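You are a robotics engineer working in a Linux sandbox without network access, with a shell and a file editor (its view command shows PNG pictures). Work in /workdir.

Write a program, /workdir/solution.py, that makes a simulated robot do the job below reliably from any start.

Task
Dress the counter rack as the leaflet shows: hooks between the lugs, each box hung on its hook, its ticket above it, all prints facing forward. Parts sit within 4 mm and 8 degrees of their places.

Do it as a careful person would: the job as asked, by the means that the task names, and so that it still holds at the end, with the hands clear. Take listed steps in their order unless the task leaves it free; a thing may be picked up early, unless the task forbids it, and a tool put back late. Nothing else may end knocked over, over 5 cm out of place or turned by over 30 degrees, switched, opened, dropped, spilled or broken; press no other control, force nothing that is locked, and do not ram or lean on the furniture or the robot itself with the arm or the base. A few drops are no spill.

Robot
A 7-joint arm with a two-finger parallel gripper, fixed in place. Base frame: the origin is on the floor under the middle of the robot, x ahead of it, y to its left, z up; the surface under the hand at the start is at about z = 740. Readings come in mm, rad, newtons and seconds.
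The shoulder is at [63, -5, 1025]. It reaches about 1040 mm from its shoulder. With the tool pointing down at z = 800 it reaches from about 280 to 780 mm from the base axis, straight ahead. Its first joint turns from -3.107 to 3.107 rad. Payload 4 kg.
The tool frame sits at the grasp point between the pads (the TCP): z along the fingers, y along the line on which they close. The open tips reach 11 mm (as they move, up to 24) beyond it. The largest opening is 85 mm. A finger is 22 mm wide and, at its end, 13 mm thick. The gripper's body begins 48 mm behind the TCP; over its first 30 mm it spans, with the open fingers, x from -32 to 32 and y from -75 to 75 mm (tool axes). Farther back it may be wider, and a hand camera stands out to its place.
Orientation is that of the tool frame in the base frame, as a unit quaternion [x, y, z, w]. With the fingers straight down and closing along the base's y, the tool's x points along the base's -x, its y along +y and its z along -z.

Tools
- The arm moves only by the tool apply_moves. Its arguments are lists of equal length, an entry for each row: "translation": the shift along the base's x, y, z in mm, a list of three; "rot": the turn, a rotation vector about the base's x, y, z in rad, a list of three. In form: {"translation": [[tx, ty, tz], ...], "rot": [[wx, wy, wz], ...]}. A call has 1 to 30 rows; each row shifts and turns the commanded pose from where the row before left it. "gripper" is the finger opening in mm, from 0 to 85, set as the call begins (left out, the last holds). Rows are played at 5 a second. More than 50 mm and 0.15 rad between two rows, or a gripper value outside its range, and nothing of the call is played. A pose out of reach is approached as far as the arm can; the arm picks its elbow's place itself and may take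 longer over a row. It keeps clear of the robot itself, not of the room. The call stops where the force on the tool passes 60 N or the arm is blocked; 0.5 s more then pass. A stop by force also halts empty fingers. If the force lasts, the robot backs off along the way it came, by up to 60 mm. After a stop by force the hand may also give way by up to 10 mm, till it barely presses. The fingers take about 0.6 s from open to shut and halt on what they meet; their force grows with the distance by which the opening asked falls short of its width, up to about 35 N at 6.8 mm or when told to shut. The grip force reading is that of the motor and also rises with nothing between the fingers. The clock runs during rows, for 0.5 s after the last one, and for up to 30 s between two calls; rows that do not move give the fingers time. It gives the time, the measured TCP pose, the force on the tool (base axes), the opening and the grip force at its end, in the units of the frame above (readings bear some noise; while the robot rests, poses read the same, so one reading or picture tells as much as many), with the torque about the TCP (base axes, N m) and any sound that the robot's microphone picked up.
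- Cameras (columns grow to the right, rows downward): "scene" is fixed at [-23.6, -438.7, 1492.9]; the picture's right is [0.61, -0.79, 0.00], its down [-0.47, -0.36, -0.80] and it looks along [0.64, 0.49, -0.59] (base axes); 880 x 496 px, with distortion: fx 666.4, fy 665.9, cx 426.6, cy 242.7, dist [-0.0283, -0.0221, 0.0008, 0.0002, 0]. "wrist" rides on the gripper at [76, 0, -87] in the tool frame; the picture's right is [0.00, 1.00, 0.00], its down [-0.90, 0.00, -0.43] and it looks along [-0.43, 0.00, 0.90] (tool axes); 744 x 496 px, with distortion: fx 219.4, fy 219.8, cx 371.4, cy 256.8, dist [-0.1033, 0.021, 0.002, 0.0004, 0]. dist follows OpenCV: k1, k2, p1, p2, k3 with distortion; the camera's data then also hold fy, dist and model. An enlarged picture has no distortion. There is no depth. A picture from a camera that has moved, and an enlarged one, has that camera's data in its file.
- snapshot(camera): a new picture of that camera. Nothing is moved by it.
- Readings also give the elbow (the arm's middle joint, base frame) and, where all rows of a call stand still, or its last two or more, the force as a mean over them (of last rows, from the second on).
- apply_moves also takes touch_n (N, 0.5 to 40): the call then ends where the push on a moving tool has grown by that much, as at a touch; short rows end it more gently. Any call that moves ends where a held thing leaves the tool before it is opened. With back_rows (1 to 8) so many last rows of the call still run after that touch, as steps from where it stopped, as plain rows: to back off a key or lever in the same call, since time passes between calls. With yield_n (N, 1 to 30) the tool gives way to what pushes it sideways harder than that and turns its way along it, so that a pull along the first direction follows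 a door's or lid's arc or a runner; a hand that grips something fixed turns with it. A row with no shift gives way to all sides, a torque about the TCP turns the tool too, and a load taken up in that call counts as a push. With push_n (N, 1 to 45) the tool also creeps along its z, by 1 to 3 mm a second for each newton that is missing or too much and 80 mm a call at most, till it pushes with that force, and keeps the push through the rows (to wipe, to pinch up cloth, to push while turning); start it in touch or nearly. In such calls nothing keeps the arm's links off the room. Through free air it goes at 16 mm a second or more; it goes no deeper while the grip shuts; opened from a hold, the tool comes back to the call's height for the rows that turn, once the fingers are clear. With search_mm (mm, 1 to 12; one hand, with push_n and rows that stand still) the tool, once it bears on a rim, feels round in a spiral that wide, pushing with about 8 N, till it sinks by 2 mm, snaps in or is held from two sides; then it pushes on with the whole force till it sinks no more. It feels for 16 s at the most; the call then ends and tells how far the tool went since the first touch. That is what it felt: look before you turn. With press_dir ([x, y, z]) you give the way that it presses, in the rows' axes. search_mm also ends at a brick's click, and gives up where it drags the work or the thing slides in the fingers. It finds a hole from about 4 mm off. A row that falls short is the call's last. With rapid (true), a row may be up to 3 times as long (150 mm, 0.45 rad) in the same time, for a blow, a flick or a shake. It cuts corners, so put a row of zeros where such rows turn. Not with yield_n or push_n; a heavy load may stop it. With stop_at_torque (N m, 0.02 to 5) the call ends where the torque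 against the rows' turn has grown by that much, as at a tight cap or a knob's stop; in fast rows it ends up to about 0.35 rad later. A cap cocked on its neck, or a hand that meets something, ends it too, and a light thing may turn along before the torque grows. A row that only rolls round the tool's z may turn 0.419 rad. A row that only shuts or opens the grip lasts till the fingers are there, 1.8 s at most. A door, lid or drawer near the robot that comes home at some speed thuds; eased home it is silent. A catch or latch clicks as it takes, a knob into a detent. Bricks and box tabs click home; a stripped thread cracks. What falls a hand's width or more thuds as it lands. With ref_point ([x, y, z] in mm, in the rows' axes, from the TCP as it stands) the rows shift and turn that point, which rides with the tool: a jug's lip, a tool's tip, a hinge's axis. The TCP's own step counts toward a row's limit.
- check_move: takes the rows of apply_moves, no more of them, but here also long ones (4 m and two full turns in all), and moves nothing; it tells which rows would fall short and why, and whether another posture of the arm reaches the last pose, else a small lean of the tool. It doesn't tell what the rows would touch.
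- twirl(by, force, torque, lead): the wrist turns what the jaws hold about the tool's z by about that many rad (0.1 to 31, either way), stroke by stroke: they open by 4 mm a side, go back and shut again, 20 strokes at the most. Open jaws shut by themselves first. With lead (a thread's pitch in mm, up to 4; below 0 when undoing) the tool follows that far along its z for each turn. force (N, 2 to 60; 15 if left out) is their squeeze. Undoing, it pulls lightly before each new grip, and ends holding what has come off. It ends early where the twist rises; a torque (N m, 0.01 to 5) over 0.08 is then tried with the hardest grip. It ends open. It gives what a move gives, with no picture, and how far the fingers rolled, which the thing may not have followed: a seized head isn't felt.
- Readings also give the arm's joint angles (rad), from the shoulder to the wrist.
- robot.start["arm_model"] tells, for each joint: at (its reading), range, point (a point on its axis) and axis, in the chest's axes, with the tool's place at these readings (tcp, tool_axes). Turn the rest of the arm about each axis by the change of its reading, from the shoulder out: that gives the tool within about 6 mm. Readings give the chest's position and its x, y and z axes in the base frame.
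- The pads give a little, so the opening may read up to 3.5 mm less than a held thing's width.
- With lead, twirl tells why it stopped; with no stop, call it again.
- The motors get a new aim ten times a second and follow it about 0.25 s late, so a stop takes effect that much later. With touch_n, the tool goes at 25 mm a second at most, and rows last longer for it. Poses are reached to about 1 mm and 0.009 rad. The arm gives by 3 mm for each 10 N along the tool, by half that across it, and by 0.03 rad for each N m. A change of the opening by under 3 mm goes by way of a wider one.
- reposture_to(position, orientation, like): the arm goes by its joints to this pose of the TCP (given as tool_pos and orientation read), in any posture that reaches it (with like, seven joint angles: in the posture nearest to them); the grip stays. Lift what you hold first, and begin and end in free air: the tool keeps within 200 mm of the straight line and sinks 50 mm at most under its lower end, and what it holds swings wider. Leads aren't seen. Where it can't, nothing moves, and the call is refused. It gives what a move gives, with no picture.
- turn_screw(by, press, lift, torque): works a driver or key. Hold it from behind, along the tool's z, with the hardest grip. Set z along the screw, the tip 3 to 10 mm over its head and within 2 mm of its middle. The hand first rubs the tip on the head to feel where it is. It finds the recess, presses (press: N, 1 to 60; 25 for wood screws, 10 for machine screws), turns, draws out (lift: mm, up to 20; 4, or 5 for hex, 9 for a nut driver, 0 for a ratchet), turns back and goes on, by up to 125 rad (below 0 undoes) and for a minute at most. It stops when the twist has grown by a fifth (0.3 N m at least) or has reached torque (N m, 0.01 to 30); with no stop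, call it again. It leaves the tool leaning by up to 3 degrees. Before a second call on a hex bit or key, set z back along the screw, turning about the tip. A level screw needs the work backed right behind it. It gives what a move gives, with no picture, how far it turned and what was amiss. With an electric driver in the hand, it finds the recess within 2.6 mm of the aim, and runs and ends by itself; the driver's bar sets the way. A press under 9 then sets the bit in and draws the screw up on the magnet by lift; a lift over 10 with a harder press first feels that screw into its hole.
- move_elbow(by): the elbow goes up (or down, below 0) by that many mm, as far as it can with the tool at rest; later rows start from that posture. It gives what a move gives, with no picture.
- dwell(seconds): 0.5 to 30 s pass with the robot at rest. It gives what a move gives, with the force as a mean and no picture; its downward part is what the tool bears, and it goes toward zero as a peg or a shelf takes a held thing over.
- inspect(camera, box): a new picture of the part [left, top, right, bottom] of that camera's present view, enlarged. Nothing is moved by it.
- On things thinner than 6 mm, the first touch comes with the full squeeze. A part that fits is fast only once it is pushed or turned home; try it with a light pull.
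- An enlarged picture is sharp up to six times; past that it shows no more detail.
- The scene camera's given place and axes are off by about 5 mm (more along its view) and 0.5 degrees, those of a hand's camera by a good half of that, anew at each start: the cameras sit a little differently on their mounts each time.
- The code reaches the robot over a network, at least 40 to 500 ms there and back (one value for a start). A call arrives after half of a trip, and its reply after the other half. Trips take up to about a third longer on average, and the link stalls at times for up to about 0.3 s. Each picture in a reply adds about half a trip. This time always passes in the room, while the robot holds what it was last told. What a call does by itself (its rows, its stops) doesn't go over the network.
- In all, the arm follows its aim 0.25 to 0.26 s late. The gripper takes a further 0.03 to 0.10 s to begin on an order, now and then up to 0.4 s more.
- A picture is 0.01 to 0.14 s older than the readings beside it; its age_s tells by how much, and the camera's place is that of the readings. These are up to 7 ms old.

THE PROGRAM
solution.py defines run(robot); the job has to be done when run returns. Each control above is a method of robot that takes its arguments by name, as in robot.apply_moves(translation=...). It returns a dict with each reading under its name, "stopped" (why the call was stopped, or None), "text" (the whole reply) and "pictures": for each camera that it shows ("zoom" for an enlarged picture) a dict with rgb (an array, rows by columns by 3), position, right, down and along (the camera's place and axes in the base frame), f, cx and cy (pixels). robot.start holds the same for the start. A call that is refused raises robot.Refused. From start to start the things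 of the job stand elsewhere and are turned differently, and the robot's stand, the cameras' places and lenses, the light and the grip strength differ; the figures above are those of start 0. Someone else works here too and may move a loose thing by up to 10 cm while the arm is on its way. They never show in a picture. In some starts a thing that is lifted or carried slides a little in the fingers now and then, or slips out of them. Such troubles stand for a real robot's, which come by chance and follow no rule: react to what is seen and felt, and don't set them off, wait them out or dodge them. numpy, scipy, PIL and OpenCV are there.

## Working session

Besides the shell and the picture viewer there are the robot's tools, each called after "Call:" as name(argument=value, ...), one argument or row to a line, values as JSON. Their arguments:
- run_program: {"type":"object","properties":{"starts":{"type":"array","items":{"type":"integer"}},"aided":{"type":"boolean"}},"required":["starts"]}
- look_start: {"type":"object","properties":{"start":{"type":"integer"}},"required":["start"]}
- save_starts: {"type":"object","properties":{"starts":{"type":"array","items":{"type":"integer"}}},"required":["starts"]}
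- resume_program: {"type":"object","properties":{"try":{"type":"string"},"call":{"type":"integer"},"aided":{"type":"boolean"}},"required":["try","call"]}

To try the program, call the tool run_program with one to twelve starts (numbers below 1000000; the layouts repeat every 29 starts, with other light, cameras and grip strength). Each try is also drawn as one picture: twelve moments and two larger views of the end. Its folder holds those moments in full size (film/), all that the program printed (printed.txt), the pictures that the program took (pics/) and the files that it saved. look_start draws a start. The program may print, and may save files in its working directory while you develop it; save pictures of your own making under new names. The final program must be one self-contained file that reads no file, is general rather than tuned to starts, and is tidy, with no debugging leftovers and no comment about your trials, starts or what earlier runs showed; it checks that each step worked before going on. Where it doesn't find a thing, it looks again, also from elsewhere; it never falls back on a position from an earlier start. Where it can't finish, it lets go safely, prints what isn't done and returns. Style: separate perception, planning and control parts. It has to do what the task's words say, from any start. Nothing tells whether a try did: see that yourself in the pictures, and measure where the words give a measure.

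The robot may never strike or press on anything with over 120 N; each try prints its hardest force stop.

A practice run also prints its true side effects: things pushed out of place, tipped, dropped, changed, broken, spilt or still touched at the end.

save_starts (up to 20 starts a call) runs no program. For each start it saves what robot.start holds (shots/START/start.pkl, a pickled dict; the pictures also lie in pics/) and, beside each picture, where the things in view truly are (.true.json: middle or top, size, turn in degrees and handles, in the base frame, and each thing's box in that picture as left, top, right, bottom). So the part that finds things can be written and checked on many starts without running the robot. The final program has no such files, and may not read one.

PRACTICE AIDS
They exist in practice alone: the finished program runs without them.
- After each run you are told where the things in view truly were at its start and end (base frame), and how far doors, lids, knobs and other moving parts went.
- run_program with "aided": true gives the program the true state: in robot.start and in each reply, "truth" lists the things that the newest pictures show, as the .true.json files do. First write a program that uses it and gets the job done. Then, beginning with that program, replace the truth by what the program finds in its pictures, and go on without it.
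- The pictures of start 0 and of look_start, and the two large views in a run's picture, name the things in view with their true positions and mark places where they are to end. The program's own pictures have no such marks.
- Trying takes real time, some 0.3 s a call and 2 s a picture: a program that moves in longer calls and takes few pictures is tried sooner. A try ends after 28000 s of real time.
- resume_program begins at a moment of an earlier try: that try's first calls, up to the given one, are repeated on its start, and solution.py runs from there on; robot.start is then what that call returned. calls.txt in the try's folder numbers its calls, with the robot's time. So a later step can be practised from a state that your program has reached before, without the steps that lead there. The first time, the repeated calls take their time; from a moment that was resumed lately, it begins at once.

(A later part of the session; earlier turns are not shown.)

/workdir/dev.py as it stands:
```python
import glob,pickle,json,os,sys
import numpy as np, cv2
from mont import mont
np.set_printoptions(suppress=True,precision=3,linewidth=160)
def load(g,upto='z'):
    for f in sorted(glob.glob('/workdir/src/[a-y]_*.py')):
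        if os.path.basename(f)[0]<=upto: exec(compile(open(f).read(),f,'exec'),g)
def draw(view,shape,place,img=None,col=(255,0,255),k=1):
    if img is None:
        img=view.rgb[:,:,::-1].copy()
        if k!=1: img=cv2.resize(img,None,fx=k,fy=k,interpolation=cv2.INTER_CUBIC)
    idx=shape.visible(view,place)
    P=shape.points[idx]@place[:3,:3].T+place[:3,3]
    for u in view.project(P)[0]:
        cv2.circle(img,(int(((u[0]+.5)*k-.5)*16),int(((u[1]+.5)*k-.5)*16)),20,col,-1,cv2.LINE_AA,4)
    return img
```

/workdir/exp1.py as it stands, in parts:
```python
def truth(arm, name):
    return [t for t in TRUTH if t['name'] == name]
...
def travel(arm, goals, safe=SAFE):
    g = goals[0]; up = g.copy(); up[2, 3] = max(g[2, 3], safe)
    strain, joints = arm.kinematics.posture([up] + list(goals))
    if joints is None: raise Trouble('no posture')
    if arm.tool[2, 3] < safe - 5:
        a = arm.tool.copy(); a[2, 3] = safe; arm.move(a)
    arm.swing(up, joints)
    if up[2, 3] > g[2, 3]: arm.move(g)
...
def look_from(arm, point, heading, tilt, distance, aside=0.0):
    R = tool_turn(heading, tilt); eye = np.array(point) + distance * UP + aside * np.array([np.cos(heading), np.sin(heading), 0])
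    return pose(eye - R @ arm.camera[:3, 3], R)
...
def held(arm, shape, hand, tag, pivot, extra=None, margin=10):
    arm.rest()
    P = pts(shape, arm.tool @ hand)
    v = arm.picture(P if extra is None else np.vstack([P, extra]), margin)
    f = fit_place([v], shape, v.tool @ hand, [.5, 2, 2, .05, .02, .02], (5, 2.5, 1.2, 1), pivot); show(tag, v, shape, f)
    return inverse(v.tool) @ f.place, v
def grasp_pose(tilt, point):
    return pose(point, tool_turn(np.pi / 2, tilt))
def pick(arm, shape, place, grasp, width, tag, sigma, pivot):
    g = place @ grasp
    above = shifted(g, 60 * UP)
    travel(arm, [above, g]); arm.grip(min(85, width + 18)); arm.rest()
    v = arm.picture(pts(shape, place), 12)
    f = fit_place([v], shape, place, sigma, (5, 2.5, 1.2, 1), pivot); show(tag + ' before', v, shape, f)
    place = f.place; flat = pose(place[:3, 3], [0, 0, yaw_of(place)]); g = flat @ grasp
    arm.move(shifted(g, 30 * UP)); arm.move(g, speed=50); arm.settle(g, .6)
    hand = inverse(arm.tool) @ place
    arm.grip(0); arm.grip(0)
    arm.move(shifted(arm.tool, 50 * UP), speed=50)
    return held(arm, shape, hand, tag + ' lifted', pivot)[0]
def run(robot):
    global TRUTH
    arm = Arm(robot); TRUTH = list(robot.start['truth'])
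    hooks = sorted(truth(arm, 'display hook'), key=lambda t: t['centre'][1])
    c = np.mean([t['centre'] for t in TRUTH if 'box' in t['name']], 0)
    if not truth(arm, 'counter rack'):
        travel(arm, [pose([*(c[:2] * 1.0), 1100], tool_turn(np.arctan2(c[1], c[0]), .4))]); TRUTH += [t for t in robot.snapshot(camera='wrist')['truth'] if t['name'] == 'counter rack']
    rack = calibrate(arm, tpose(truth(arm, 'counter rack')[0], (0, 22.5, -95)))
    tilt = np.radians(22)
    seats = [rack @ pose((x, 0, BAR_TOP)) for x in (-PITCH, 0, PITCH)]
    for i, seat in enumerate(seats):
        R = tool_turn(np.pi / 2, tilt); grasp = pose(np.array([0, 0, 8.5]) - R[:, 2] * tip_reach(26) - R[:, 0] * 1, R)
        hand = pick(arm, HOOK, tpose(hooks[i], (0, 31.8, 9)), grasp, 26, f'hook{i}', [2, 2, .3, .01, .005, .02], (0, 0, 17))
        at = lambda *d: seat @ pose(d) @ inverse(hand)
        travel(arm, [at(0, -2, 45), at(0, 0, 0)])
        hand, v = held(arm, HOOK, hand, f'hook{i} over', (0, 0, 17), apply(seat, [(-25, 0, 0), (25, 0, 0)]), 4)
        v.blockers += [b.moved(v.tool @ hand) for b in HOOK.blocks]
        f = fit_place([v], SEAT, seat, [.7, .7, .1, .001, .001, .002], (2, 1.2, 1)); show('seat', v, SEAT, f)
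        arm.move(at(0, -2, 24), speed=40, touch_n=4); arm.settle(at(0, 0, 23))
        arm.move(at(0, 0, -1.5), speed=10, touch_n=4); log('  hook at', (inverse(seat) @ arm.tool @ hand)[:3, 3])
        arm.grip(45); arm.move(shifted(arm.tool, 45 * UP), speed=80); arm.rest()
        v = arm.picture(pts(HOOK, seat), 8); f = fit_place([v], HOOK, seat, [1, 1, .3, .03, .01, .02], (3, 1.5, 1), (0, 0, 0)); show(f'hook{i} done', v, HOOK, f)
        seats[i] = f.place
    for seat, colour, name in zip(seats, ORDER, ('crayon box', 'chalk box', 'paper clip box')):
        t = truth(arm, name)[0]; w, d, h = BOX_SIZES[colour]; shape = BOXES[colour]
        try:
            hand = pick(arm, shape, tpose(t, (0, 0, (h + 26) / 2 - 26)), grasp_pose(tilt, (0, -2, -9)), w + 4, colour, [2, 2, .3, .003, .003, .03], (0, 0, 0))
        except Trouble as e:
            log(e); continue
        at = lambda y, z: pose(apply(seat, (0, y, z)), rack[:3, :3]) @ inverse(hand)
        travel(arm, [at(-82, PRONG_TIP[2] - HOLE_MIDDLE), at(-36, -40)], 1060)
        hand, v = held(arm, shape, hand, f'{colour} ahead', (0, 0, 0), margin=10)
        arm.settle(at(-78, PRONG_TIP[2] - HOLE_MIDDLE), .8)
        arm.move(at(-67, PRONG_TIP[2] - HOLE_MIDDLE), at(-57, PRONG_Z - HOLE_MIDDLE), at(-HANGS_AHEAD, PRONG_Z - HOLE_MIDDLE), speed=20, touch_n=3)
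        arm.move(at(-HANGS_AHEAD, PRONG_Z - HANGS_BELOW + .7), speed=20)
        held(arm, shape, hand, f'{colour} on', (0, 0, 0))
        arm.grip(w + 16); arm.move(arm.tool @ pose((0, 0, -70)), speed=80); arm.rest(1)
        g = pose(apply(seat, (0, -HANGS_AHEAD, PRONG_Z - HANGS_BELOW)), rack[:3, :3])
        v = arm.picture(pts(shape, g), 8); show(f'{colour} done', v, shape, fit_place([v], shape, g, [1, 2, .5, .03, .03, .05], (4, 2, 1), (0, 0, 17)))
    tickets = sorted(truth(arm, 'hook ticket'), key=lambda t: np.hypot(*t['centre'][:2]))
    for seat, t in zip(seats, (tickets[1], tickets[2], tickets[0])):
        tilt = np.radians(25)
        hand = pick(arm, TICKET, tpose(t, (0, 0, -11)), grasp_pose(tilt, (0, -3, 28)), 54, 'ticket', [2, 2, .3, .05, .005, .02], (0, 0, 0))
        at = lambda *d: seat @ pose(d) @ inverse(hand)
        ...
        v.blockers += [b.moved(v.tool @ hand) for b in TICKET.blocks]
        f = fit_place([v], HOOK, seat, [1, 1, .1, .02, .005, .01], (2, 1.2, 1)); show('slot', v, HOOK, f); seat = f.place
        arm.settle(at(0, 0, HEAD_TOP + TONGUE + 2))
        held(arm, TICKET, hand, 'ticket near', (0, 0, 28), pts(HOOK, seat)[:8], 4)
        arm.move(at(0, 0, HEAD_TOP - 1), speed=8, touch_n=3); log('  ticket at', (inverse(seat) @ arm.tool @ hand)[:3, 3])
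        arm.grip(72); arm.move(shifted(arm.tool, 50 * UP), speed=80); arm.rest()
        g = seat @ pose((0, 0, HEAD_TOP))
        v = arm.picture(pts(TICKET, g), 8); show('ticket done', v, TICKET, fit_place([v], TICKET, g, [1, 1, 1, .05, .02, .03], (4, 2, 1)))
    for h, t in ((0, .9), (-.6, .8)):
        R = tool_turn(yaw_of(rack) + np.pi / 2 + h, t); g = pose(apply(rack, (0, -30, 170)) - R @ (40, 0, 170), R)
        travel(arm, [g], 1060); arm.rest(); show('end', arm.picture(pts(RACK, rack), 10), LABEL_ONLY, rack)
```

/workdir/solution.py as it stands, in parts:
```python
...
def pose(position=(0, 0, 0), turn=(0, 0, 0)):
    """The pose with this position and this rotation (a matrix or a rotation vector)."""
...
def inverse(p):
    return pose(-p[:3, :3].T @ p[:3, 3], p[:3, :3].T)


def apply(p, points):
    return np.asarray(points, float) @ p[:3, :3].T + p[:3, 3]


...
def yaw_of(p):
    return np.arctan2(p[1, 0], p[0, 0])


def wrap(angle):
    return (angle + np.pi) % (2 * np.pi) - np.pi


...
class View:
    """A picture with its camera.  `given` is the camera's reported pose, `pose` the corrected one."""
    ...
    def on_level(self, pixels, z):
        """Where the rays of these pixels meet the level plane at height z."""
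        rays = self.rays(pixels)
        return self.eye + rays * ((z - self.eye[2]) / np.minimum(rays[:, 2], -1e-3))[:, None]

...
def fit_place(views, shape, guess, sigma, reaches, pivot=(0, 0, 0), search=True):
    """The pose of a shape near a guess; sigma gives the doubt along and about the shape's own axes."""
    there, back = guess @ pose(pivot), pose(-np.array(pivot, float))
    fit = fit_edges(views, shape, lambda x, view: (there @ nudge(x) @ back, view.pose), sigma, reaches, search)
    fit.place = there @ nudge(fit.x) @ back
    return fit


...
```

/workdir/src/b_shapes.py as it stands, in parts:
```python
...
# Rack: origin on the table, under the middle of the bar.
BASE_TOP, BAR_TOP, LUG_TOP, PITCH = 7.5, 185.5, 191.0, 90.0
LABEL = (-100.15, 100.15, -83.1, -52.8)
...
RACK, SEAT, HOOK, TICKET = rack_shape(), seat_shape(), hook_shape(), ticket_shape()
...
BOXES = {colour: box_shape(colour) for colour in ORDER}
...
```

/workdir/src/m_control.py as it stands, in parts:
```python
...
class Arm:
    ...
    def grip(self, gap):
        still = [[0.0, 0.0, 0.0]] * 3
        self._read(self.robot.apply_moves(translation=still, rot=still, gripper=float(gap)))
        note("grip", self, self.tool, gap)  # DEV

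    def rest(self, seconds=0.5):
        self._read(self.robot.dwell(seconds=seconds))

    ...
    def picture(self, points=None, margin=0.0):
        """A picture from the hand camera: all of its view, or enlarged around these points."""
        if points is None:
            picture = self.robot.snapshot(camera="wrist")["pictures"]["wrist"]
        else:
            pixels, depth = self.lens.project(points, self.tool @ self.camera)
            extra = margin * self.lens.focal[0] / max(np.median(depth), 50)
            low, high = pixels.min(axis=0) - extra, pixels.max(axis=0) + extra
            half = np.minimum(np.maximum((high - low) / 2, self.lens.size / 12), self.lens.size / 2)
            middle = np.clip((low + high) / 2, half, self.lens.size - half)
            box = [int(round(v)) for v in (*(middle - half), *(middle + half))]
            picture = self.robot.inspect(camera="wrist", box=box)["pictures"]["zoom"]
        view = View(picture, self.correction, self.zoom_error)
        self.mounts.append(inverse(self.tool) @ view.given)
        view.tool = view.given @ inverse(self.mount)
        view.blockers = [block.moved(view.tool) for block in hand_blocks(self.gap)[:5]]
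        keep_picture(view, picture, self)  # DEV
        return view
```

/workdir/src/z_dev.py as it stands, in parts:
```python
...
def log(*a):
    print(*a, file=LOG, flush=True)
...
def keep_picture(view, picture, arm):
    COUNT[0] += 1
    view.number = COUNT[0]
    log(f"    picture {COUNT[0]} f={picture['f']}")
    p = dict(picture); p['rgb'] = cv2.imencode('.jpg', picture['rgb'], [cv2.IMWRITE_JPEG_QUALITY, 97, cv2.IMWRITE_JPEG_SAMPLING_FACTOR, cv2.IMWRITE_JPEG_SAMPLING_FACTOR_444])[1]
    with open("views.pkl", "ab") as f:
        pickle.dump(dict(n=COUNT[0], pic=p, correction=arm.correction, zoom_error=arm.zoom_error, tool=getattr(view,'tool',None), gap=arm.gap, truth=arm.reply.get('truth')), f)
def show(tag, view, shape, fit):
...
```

View /workdir/tmp/a.png

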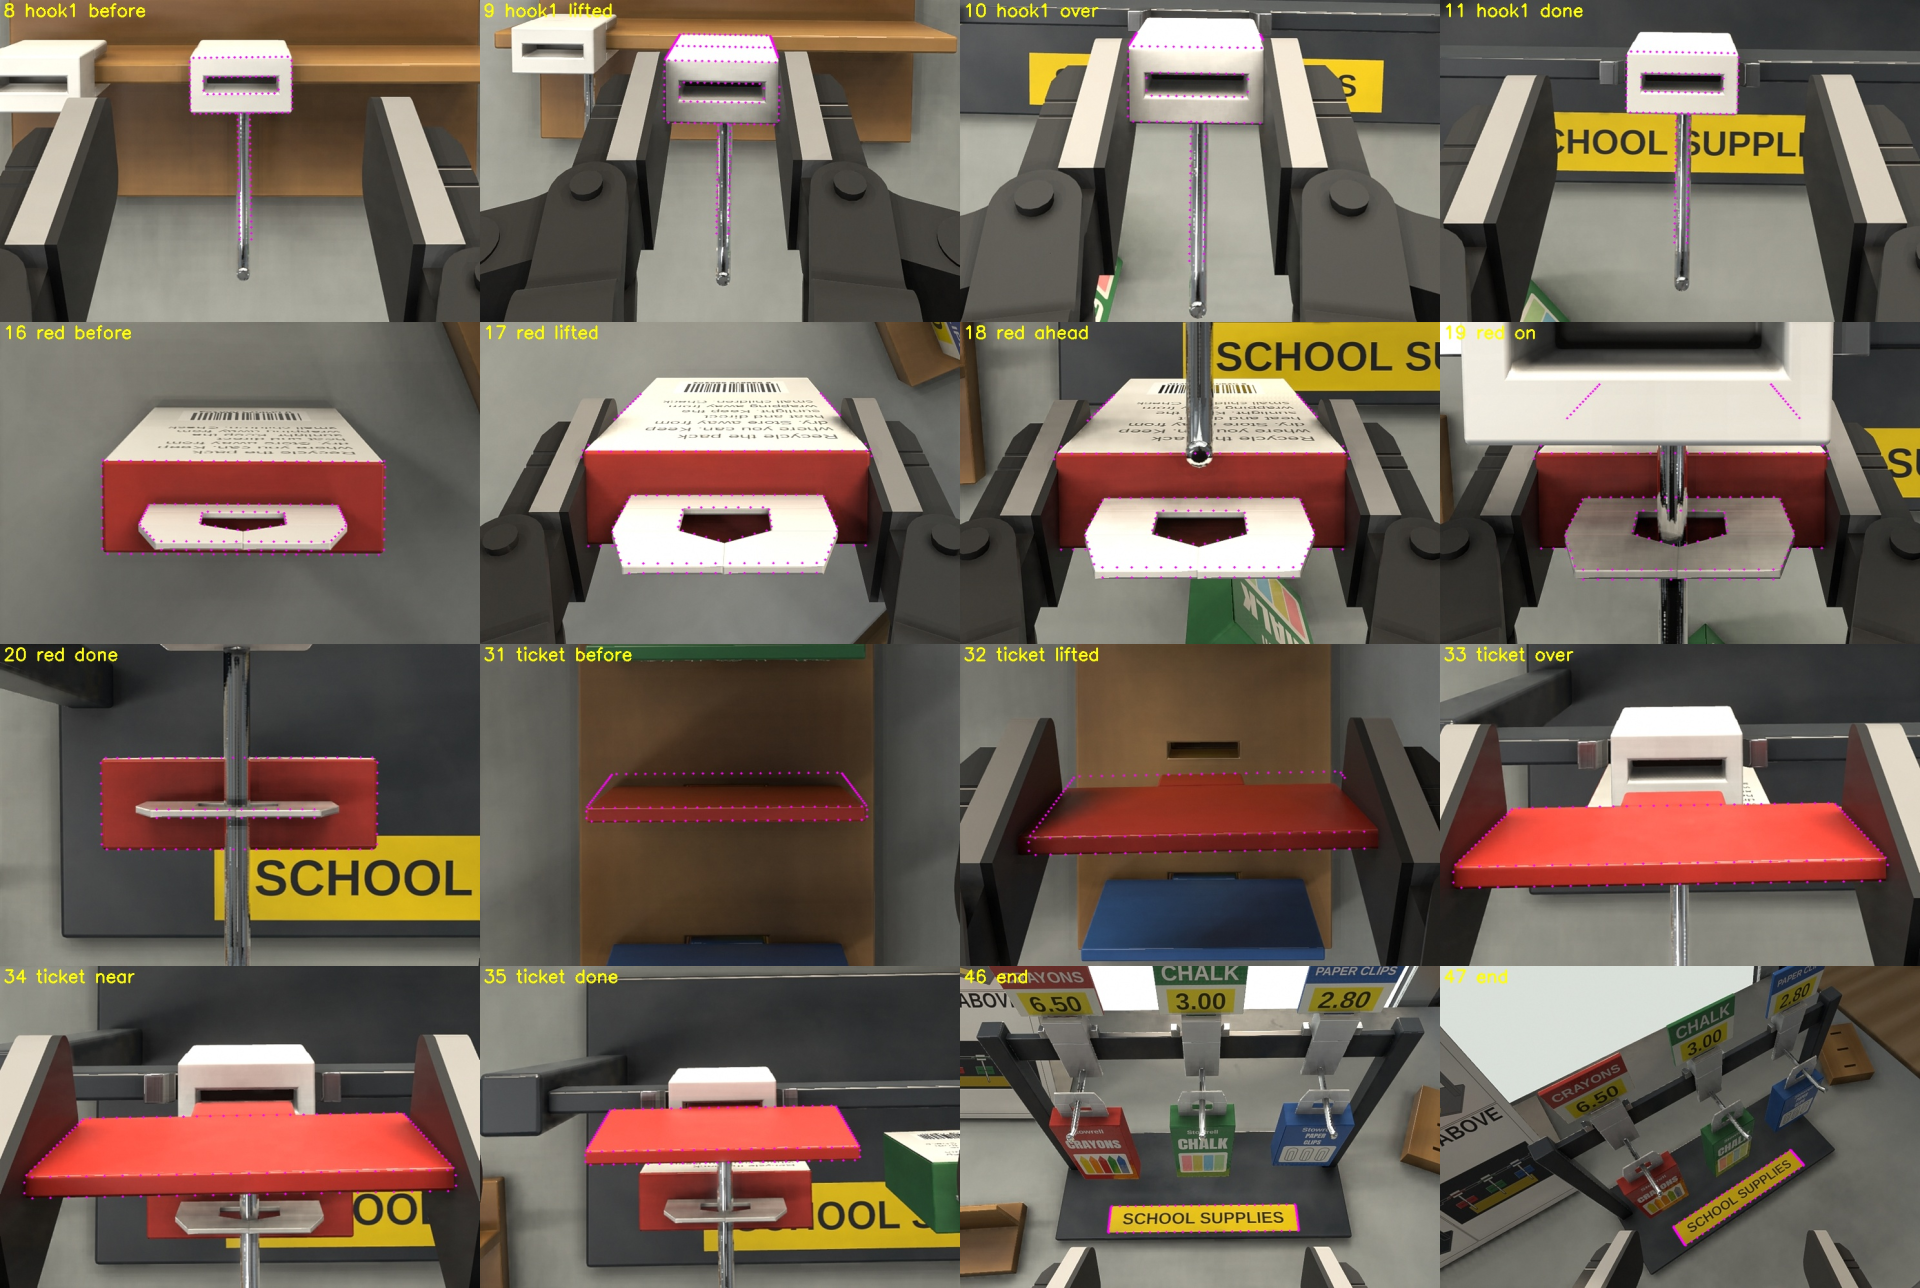

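```bash
cd /workdir; grep -m1 'stopped in row 4' runs/009_start0/log.txt | cut -c100-; cat > lay.py <<'E'
from dev import *
load(globals())
rows=[]
for s in range(32):
    T={}
    for c in ['scene','wrist']:
        for t in json.load(open(f'shots/{s}/pics/000_{c}.true.json'))['things']: T[(t['name'],tuple(t['centre']))]=t
    r=[t for t in T.values() if t['name']=='counter rack']
    if not r: continue
    R=pose(r[0]['centre'],[0,0,np.radians(r[0]['yaw'])])@pose((0,22.5,-95))
    for t in T.values(): rows.append((t['name'],*apply(inverse(R),t['centre']),wrap(np.radians(t['yaw']-r[0]['yaw']))*57.3))
    print(s,apply(inverse(R),(60,0,0))[:2].round(),end='; ')
print()
for n in sorted({r[0] for r in rows}):
    a=np.array([r[1:] for r in rows if r[0]==n]); print(n,len(a),a.min(0).round(),a.max(0).round())
v=View(pickle.load(open('runs/007_start0/log.pkl','rb'))[7]['pic']); R=pose([691.5,45,740],[0,0,-np.pi/2])
print('table',apply(inverse(R),v.on_level([(230,91),(400,85),(560,92),(565,330),(400,394),(100,383)],740)))
E
python3 lay.py
python3 - <<'E'
s=open('/workdir/exp1.py').read()
s=s.replace("""    return inverse(v.tool) @ f.place, v
""","""    T = [t for t in arm.seen if t['name'] == NAMES[id(shape)]]
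    if T:
        t = min(T, key=lambda t: np.linalg.norm(t['centre'] - v.tool[:3, 3]))
        log('  TRUE in hand', apply(inverse(v.tool), t['centre']), 'at', t['centre'], t['yaw'], t['tilt'], 'gap', arm.gap, 't', arm.reply['t'])
    else: log('  TRUE not seen; gap', arm.gap)
    return inverse(v.tool) @ f.place, v
NAMES = {id(HOOK): 'display hook', id(TICKET): 'hook ticket', id(BOXES['red']): 'crayon box', id(BOXES['green']): 'chalk box', id(BOXES['blue']): 'paper clip box'}
""")
s=s.replace("""    arm.grip(0); arm.grip(0)
""","""    arm.grip(0); arm.grip(0); held(arm, shape, hand, tag + ' shut', pivot)
""")
s=s.replace("""    tilt = np.radians(22)
""","""    tilt = np.radians(22)
    for x, y in ((-300, -130), (0, -170), (280, -90)):
        g = look_from(arm, apply(rack, (x, y, 0)), yaw_of(rack) + np.pi / 2, .4, 420)
        travel(arm, [g]); arm.rest(); arm.picture()
        for t in arm.seen:
            old = [o for o in TRUTH if o['name'] == t['name']]
            if len(old) < (3 if t['name'] in ('display hook', 'hook ticket') else 1) and all(o['centre'] != t['centre'] for o in old): TRUTH.append(t)
    hooks = sorted(truth(arm, 'display hook'), key=lambda t: -apply(inverse(rack), t['centre'])[0])
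""")
s=s.replace("""    f = fit_place([v], shape, place, sigma, (5, 2.5, 1.2, 1), pivot); show(tag + ' before', v, shape, f)
""","""    f = fit_place([v], shape, place, sigma, (5, 2.5, 1.2, 1), pivot); show(tag + ' before', v, shape, f)
    log('  TRUE before', [(t['centre'], t['yaw']) for t in arm.seen if t['name'] == NAMES[id(shape)]])
""")
s=s.replace("touch_n=3","touch_n=4").replace("[1, 1, .3, .03, .01, .02], (3, 1.5, 1), (0, 0, 0))","[1, 1, .3, .03, .01, .02], (3, 1.5, 1), (0, 0, 0))")
s=s.replace("held(arm, shape, hand, f'{colour} on', (0, 0, 0))","").replace("for h, t in ((0, .9), (-.6, .8)):","for h, t in ((0, .9),):")
s=s.replace("def run(robot):","def run(robot):\n    try: run2(robot)\n    except Trouble as e: log('TROUBLE', e)\ndef run2(robot):")
open('/workdir/exp1.py','w').write(s)
s=open('/workdir/src/m_control.py').read()
s=s.replace("""picture = self.robot.snapshot(camera="wrist")["pictures"]["wrist"]""","""reply = self.robot.snapshot(camera="wrist")""")
s=s.replace("""picture = self.robot.inspect(camera="wrist", box=box)["pictures"]["zoom"]
""","""reply = self.robot.inspect(camera="wrist", box=box)
        picture = reply["pictures"]["wrist" if points is None else "zoom"]
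        self.seen = reply.get("truth")  # DEV
""")
open('/workdir/src/m_control.py','w').write(s)
s=open('/workdir/src/z_dev.py').read()
s=s.replace("truth=arm.reply.get('truth')","truth=arm.seen")
open('/workdir/src/z_dev.py','w').write(s)
E
sed -i 's/^BASE_TOP, BAR_TOP, LUG_TOP, PITCH = 7.5,/BASE_TOP, BAR_TOP, LUG_TOP, PITCH = 8.2,/' src/b_shapes.py
cat src/[a-y]_*.py src/z_dev.py exp1.py > solution.py
```

```text
.3 {'touch_n': 3} stopped in row 4: the force on the tool changed by as much as was asked; the commanded pose now lies on the row's line, as far along as the tool got
2 [  37. -599.]; 3 [ -13. -549.]; 4 [ 235. -642.]; 5 [  -5. -632.]; 6 [-163. -598.]; 12 [   3. -698.]; 13 [  87. -599.]; 15 [  37. -599.]; 18 [-163. -598.]; 19 [ -63. -599.]; 22 [ 145. -632.]; 23 [  95. -630.]; 26 [-113. -549.]; 29 [  45. -632.]; 30 [-112. -648.]; 31 [  37. -599.]; 
chalk box 16 [-144. -232.   53. -105.] [  86. -144.   53.  150.]
counter rack 16 [  0. -22.  95.   0.] [  0. -22.  95.   0.]
crayon box 16 [  44. -223.   57. -107.] [257. -74.  57. 148.]
display hook 48 [-349. -218.   47.  -39.] [-140.  -63.   47.   29.]
hook holder 10 [-293. -180.   28.  -39.] [-197.  -48.   28.   22.]
hook ticket 48 [ 211. -166.   30.  -29.] [300.  84.  30.  32.]
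number five tile 2 [-534. -211.   36.    0.] [-534. -211.   36.    0.]
number nine tile 1 [-559. -139.   36.    0.] [-559. -139.   36.    0.]
number one tile 2 [-508. -139.   36.    0.] [-508. -139.   36.    0.]
number two tile 2 [-482. -211.   36.    0.] [-482. -211.   36.    0.]
paper clip box 16 [ -34. -244.   44. -139.] [ 151. -142.   44.   97.]
pen carton 2 [ 489. -226.    8.   84.] [ 490. -226.    8.   84.]
ticket holder 7 [ 229. -129.    9.  -25.] [278.  32.   9.  14.]
table [[-268.927  271.271    0.   ]
 [  52.709  272.616    0.   ]
 [ 367.497  278.971    0.   ]
 [ 366.868 -180.357    0.   ]
 [  52.765 -290.008    0.   ]
 [-534.074 -291.232    0.   ]]
```

Call:
run_program(
  starts=[1,2,3,4,5,6,7,8],
  aided=true,
)

```text
start 1: the program ran to its end; ended at 499 s after 334 calls; force stops 6, the hardest at 69 N; side effects: none; picture: runs/010_start1/film.png
truly, at the start (base frame, mm): display hook middle [314.0, 561.0, 787.0], turned -40.0 degrees; crayon box middle [554.0, 121.0, 797.0], turned -55.0 degrees; hook ticket middle [694.0, 151.0, 770.0], turned -37.0 degrees; display hook middle [356.0, 526.0, 787.0], turned -40.0 degrees; chalk box middle [415.0, 287.0, 793.0], turned -121.0 degrees; hook ticket middle [714.0, 178.0, 770.0], turned -37.0 degrees; display hook middle [397.0, 491.0, 787.0], turned -40.0 degrees; paper clip box middle [511.0, 180.0, 784.0], turned -39.0 degrees; hook ticket middle [671.0, 120.0, 770.0], turned -37.0 degrees
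truly, at the end (base frame, mm): display hook middle [640.0, 292.0, 915.0], turned -45.0 degrees; crayon box middle [510.0, 419.0, 849.0], turned -44.0 degrees; hook ticket middle [532.0, 440.0, 954.0], turned -45.0 degrees; display hook middle [575.0, 357.0, 915.0], turned -45.0 degrees; chalk box middle [573.0, 355.0, 853.0], turned -44.0 degrees; hook ticket middle [596.0, 378.0, 954.0], turned -45.0 degrees; display hook middle [512.0, 420.0, 915.0], turned -45.0 degrees; paper clip box middle [686.0, 232.0, 774.0], turned 139.0 degrees; hook ticket middle [661.0, 313.0, 954.0], turned -45.0 degrees; counter rack middle [582.0, 363.0, 835.0], turned -45.0 degrees; ticket holder middle [692.0, 149.0, 749.0], turned -38.0 degrees; hook holder middle [368.0, 540.0, 768.0], turned -40.0 degrees

start 2: the program ran to its end; ended at 575 s after 340 calls; force stops 0; side effects: none; picture: runs/010_start2/film.png
truly, at the start (base frame, mm): display hook middle [108.0, 490.0, 787.0], turned -23.0 degrees; crayon box middle [337.0, 268.0, 797.0], turned -23.0 degrees; hook ticket middle [541.0, 232.0, 770.0], turned -41.0 degrees; display hook middle [158.0, 469.0, 787.0], turned -23.0 degrees; chalk box middle [407.0, 279.0, 793.0], turned -64.0 degrees; hook ticket middle [563.0, 257.0, 770.0], turned -41.0 degrees; display hook middle [207.0, 448.0, 787.0], turned -23.0 degrees; paper clip box middle [360.0, 344.0, 784.0], turned -53.0 degrees; hook ticket middle [516.0, 203.0, 770.0], turned -41.0 degrees; hook holder middle [165.0, 487.0, 768.0], turned -23.0 degrees; number two tile middle [-33.0, 641.0, 776.0], turned -45.0 degrees; number one tile middle [-1.0, 711.0, 776.0], turned -45.0 degrees; counter rack middle [441.0, 434.0, 835.0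], turned -45.0 degrees; number five tile middle [-70.0, 678.0, 776.0], turned -45.0 degrees
truly, at the end (base frame, mm): display hook middle [498.0, 363.0, 915.0], turned -45.0 degrees; crayon box middle [369.0, 491.0, 849.0], turned -45.0 degrees; hook ticket middle [390.0, 512.0, 954.0], turned -45.0 degrees; display hook middle [434.0, 428.0, 915.0], turned -45.0 degrees; chalk box middle [433.0, 428.0, 853.0], turned -44.0 degrees; hook ticket middle [453.0, 448.0, 954.0], turned -45.0 degrees; display hook middle [370.0, 491.0, 915.0], turned -45.0 degrees; paper clip box middle [497.0, 362.0, 862.0], turned -44.0 degrees; hook ticket middle [520.0, 384.0, 954.0], turned -45.0 degrees; counter rack middle [441.0, 434.0, 835.0], turned -45.0 degrees; ticket holder middle [538.0, 233.0, 749.0], turned -41.0 degrees

start 3: the program ran to its end; ended at 401 s after 301 calls; force stops 1, the hardest at 62 N; side effects: none; picture: runs/010_start3/film.png
truly, at the start (base frame, mm): display hook middle [148.0, 502.0, 787.0], turned -35.0 degrees; crayon box middle [511.0, 74.0, 797.0], turned -58.0 degrees; hook ticket middle [657.0, 187.0, 770.0], turned -13.0 degrees; display hook middle [193.0, 471.0, 787.0], turned -35.0 degrees; chalk box middle [274.0, 255.0, 793.0], turned -51.0 degrees; hook ticket middle [665.0, 220.0, 770.0], turned -13.0 degrees; display hook middle [237.0, 441.0, 787.0], turned -35.0 degrees; paper clip box middle [333.0, 284.0, 784.0], turned -132.0 degrees; hook ticket middle [648.0, 149.0, 770.0], turned -13.0 degrees; hook holder middle [204.0, 487.0, 768.0], turned -35.0 degrees; counter rack middle [441.0, 363.0, 835.0], turned -45.0 degrees
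truly, at the end (base frame, mm): display hook middle [497.0, 293.0, 915.0], turned -45.0 degrees; crayon box middle [365.0, 422.0, 805.0], turned -41.0 degrees; hook ticket middle [561.0, 512.0, 741.0], turned -160.0 degrees; display hook middle [434.0, 357.0, 916.0], turned -45.0 degrees; chalk box middle [246.0, 228.0, 751.0], turned -50.0 degrees; hook ticket middle [455.0, 379.0, 954.0], turned -45.0 degrees; display hook middle [419.0, 388.0, 757.0], turned -30.0 degrees; paper clip box middle [495.0, 291.0, 862.0], turned -45.0 degrees; hook ticket middle [518.0, 314.0, 954.0], turned -45.0 degrees; counter rack middle [441.0, 363.0, 835.0], turned -45.0 degrees; ticket holder middle [657.0, 185.0, 749.0], turned -13.0 degrees; hook holder middle [204.0, 488.0, 768.0], turned -34.0 degrees

start 4: the program ran to its end; ended at 128 s after 90 calls; force stops 0; side effects: none; picture: runs/010_start4/film.png
truly, at the start (base frame, mm): display hook middle [610.0, -492.0, 787.0], turned 163.0 degrees; crayon box middle [101.0, -448.0, 797.0], turned -171.0 degrees; hook ticket middle [27.0, -693.0, 770.0], turned -171.0 degrees; display hook middle [559.0, -477.0, 787.0], turned 163.0 degrees; chalk box middle [419.0, -471.0, 793.0], turned -118.0 degrees; hook ticket middle [32.0, -726.0, 770.0], turned -171.0 degrees; display hook middle [507.0, -461.0, 787.0], turned 163.0 degrees; paper clip box middle [210.0, -461.0, 784.0], turned 158.0 degrees; hook ticket middle [21.0, -655.0, 770.0], turned -171.0 degrees; counter rack middle [295.0, -619.0, 835.0], turned -180.0 degrees; hook holder middle [553.0, -495.0, 768.0], turned 163.0 degrees
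truly, at the end (base frame, mm): display hook middle [610.0, -492.0, 787.0], turned 163.0 degrees; crayon box middle [101.0, -448.0, 797.0], turned -171.0 degrees; hook ticket middle [27.0, -693.0, 770.0], turned -171.0 degrees; display hook middle [296.0, -609.0, 916.0], turned -180.0 degrees; chalk box middle [419.0, -471.0, 793.0], turned -118.0 degrees; hook ticket middle [32.0, -726.0, 770.0], turned -171.0 degrees; display hook middle [386.0, -609.0, 916.0], turned -180.0 degrees; paper clip box middle [210.0, -461.0, 784.0], turned 158.0 degrees; hook ticket middle [21.0, -655.0, 770.0], turned -171.0 degrees; counter rack middle [295.0, -619.0, 835.0], turned -180.0 degrees; ticket holder middle [27.0, -692.0, 749.0], turned -171.0 degrees; leaflet middle [587.0, -807.0, 873.0], turned 180.0 degrees; hook holder middle [553.0, -495.0, 768.0], turned 163.0 degrees

start 5: the program ran to its end; ended at 478 s after 339 calls; force stops 0; side effects: hook ticket green on the floor; picture: runs/010_start5/film.png
truly, at the start (base frame, mm): display hook middle [547.0, 314.0, 787.0], turned -61.0 degrees; crayon box middle [578.0, -262.0, 797.0], turned 163.0 degrees; hook ticket middle [723.0, -285.0, 770.0], turned -87.0 degrees; display hook middle [574.0, 267.0, 787.0], turned -61.0 degrees; chalk box middle [489.0, 2.0, 793.0], turned 165.0 degrees; hook ticket middle [756.0, -283.0, 770.0], turned -87.0 degrees; display hook middle [600.0, 219.0, 787.0], turned -61.0 degrees; paper clip box middle [518.0, -91.0, 784.0], turned -68.0 degrees; hook ticket middle [684.0, -286.0, 770.0], turned -87.0 degrees; counter rack middle [669.0, -5.0, 835.0], turned -90.0 degrees
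truly, at the end (base frame, mm): display hook middle [522.0, -5.0, 753.0], turned -17.0 degrees; crayon box middle [657.0, 85.0, 849.0], turned -90.0 degrees; hook ticket middle [688.0, 84.0, 954.0], turned -90.0 degrees; display hook middle [690.0, 196.0, 753.0], turned 132.0 degrees; chalk box middle [654.0, -5.0, 801.0], turned -91.0 degrees; display hook middle [659.0, 84.0, 915.0], turned -90.0 degrees; paper clip box middle [712.0, -96.0, 759.0], turned -93.0 degrees; hook ticket middle [712.0, -76.0, 771.0], turned -53.0 degrees; counter rack middle [669.0, -5.0, 835.0], turned -90.0 degrees; ticket holder middle [722.0, -287.0, 749.0], turned -88.0 degrees

start 6: the program ran to its end; ended at 467 s after 343 calls; force stops 0; side effects: none; picture: runs/010_start6/film.png
truly, at the start (base frame, mm): display hook middle [261.0, 400.0, 787.0], turned -45.0 degrees; crayon box middle [566.0, 78.0, 797.0], turned -29.0 degrees; hook ticket middle [730.0, 85.0, 770.0], turned -35.0 degrees; display hook middle [299.0, 362.0, 787.0], turned -45.0 degrees; chalk box middle [374.0, 266.0, 793.0], turned 56.0 degrees; hook ticket middle [750.0, 112.0, 770.0], turned -35.0 degrees; display hook middle [337.0, 324.0, 787.0], turned -45.0 degrees; paper clip box middle [464.0, 222.0, 784.0], turned 176.0 degrees; hook ticket middle [708.0, 53.0, 770.0], turned -35.0 degrees; counter rack middle [582.0, 292.0, 835.0], turned -45.0 degrees; hook holder middle [312.0, 376.0, 768.0], turned -45.0 degrees
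truly, at the end (base frame, mm): display hook middle [683.0, 135.0, 779.0], turned 140.0 degrees; crayon box middle [538.0, 177.0, 797.0], turned -36.0 degrees; hook ticket middle [730.0, 353.0, 741.0], turned 114.0 degrees; display hook middle [590.0, 341.0, 787.0], turned -9.0 degrees; chalk box middle [531.0, 254.0, 759.0], turned -30.0 degrees; hook ticket middle [630.0, 277.0, 749.0], turned -90.0 degrees; display hook middle [426.0, 314.0, 753.0], turned 82.0 degrees; paper clip box middle [628.0, 215.0, 792.0], turned -42.0 degrees; hook ticket middle [785.0, 316.0, 741.0], turned -96.0 degrees; counter rack middle [582.0, 292.0, 835.0], turned -45.0 degrees; hook holder middle [313.0, 376.0, 768.0], turned -46.0 degrees; ticket holder middle [728.0, 84.0, 749.0], turned -37.0 degrees

start 7: the program ran to its end; ended at 163 s after 92 calls; force stops 0; side effects: none; picture: runs/010_start7/film.png
truly, at the start (base frame, mm): display hook middle [496.0, 515.0, 787.0], turned -124.0 degrees; crayon box middle [504.0, 41.0, 797.0], turned 135.0 degrees; hook ticket middle [625.0, -77.0, 770.0], turned -119.0 degrees; display hook middle [466.0, 470.0, 787.0], turned -124.0 degrees; chalk box middle [444.0, 215.0, 793.0], turned -77.0 degrees; hook ticket middle [654.0, -93.0, 770.0], turned -119.0 degrees; display hook middle [436.0, 425.0, 787.0], turned -124.0 degrees; paper clip box middle [407.0, 104.0, 784.0], turned -93.0 degrees; hook ticket middle [591.0, -58.0, 770.0], turned -119.0 degrees
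truly, at the end (base frame, mm): display hook middle [496.0, 515.0, 787.0], turned -124.0 degrees; crayon box middle [504.0, 41.0, 797.0], turned 135.0 degrees; hook ticket middle [625.0, -77.0, 770.0], turned -119.0 degrees; display hook middle [609.0, 196.0, 916.0], turned -90.0 degrees; chalk box middle [444.0, 215.0, 793.0], turned -77.0 degrees; hook ticket middle [654.0, -93.0, 770.0], turned -119.0 degrees; display hook middle [609.0, 285.0, 915.0], turned -90.0 degrees; paper clip box middle [407.0, 104.0, 784.0], turned -93.0 degrees; hook ticket middle [591.0, -58.0, 770.0], turned -119.0 degrees; counter rack middle [618.0, 195.0, 835.0], turned -90.0 degrees; ticket holder middle [624.0, -76.0, 749.0], turned -119.0 degrees; hook holder middle [483.0, 459.0, 768.0], turned -124.0 degrees; leaflet middle [813.0, 524.0, 873.0], turned -92.0 degrees

start 8: the program ran to its end; ended at 432 s after 341 calls; force stops 3, the hardest at 80 N; side effects: none; picture: runs/010_start8/film.png
truly, at the start (base frame, mm): display hook middle [586.0, -160.0, 787.0], turned -111.0 degrees; crayon box middle [223.0, -468.0, 797.0], turned -80.0 degrees; hook ticket middle [352.0, -678.0, 770.0], turned -153.0 degrees; display hook middle [567.0, -211.0, 787.0], turned -111.0 degrees; chalk box middle [391.0, -332.0, 793.0], turned 175.0 degrees; hook ticket middle [368.0, -708.0, 770.0], turned -153.0 degrees; display hook middle [548.0, -261.0, 787.0], turned -111.0 degrees; paper clip box middle [324.0, -413.0, 784.0], turned -147.0 degrees; hook ticket middle [335.0, -644.0, 770.0], turned -153.0 degrees; number two tile middle [677.0, -2.0, 776.0], turned -135.0 degrees; hook holder middle [585.0, -218.0, 768.0], turned -111.0 degrees;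 number five tile middle [713.0, 35.0, 776.0], turned -135.0 degrees; number one tile middle [746.0, -35.0, 776.0], turned -135.0 degrees
truly, at the end (base frame, mm): display hook middle [420.0, -519.0, 915.0], turned -133.0 degrees; crayon box middle [540.0, -386.0, 849.0], turned -131.0 degrees; hook ticket middle [563.0, -407.0, 954.0], turned -133.0 degrees; display hook middle [345.0, -375.0, 779.0], turned -103.0 degrees; chalk box middle [478.0, -453.0, 801.0], turned -133.0 degrees; hook ticket middle [511.0, -499.0, 749.0], turned -50.0 degrees; display hook middle [542.0, -388.0, 915.0], turned -133.0 degrees; paper clip box middle [418.0, -517.0, 862.0], turned -133.0 degrees; hook ticket middle [344.0, -542.0, 749.0], turned 135.0 degrees; counter rack middle [488.0, -460.0, 835.0], turned -133.0 degrees; hook holder middle [585.0, -218.0, 768.0], turned -111.0 degrees; ticket holder middle [362.0, -664.0, 749.0], turned -153.0 degrees
```

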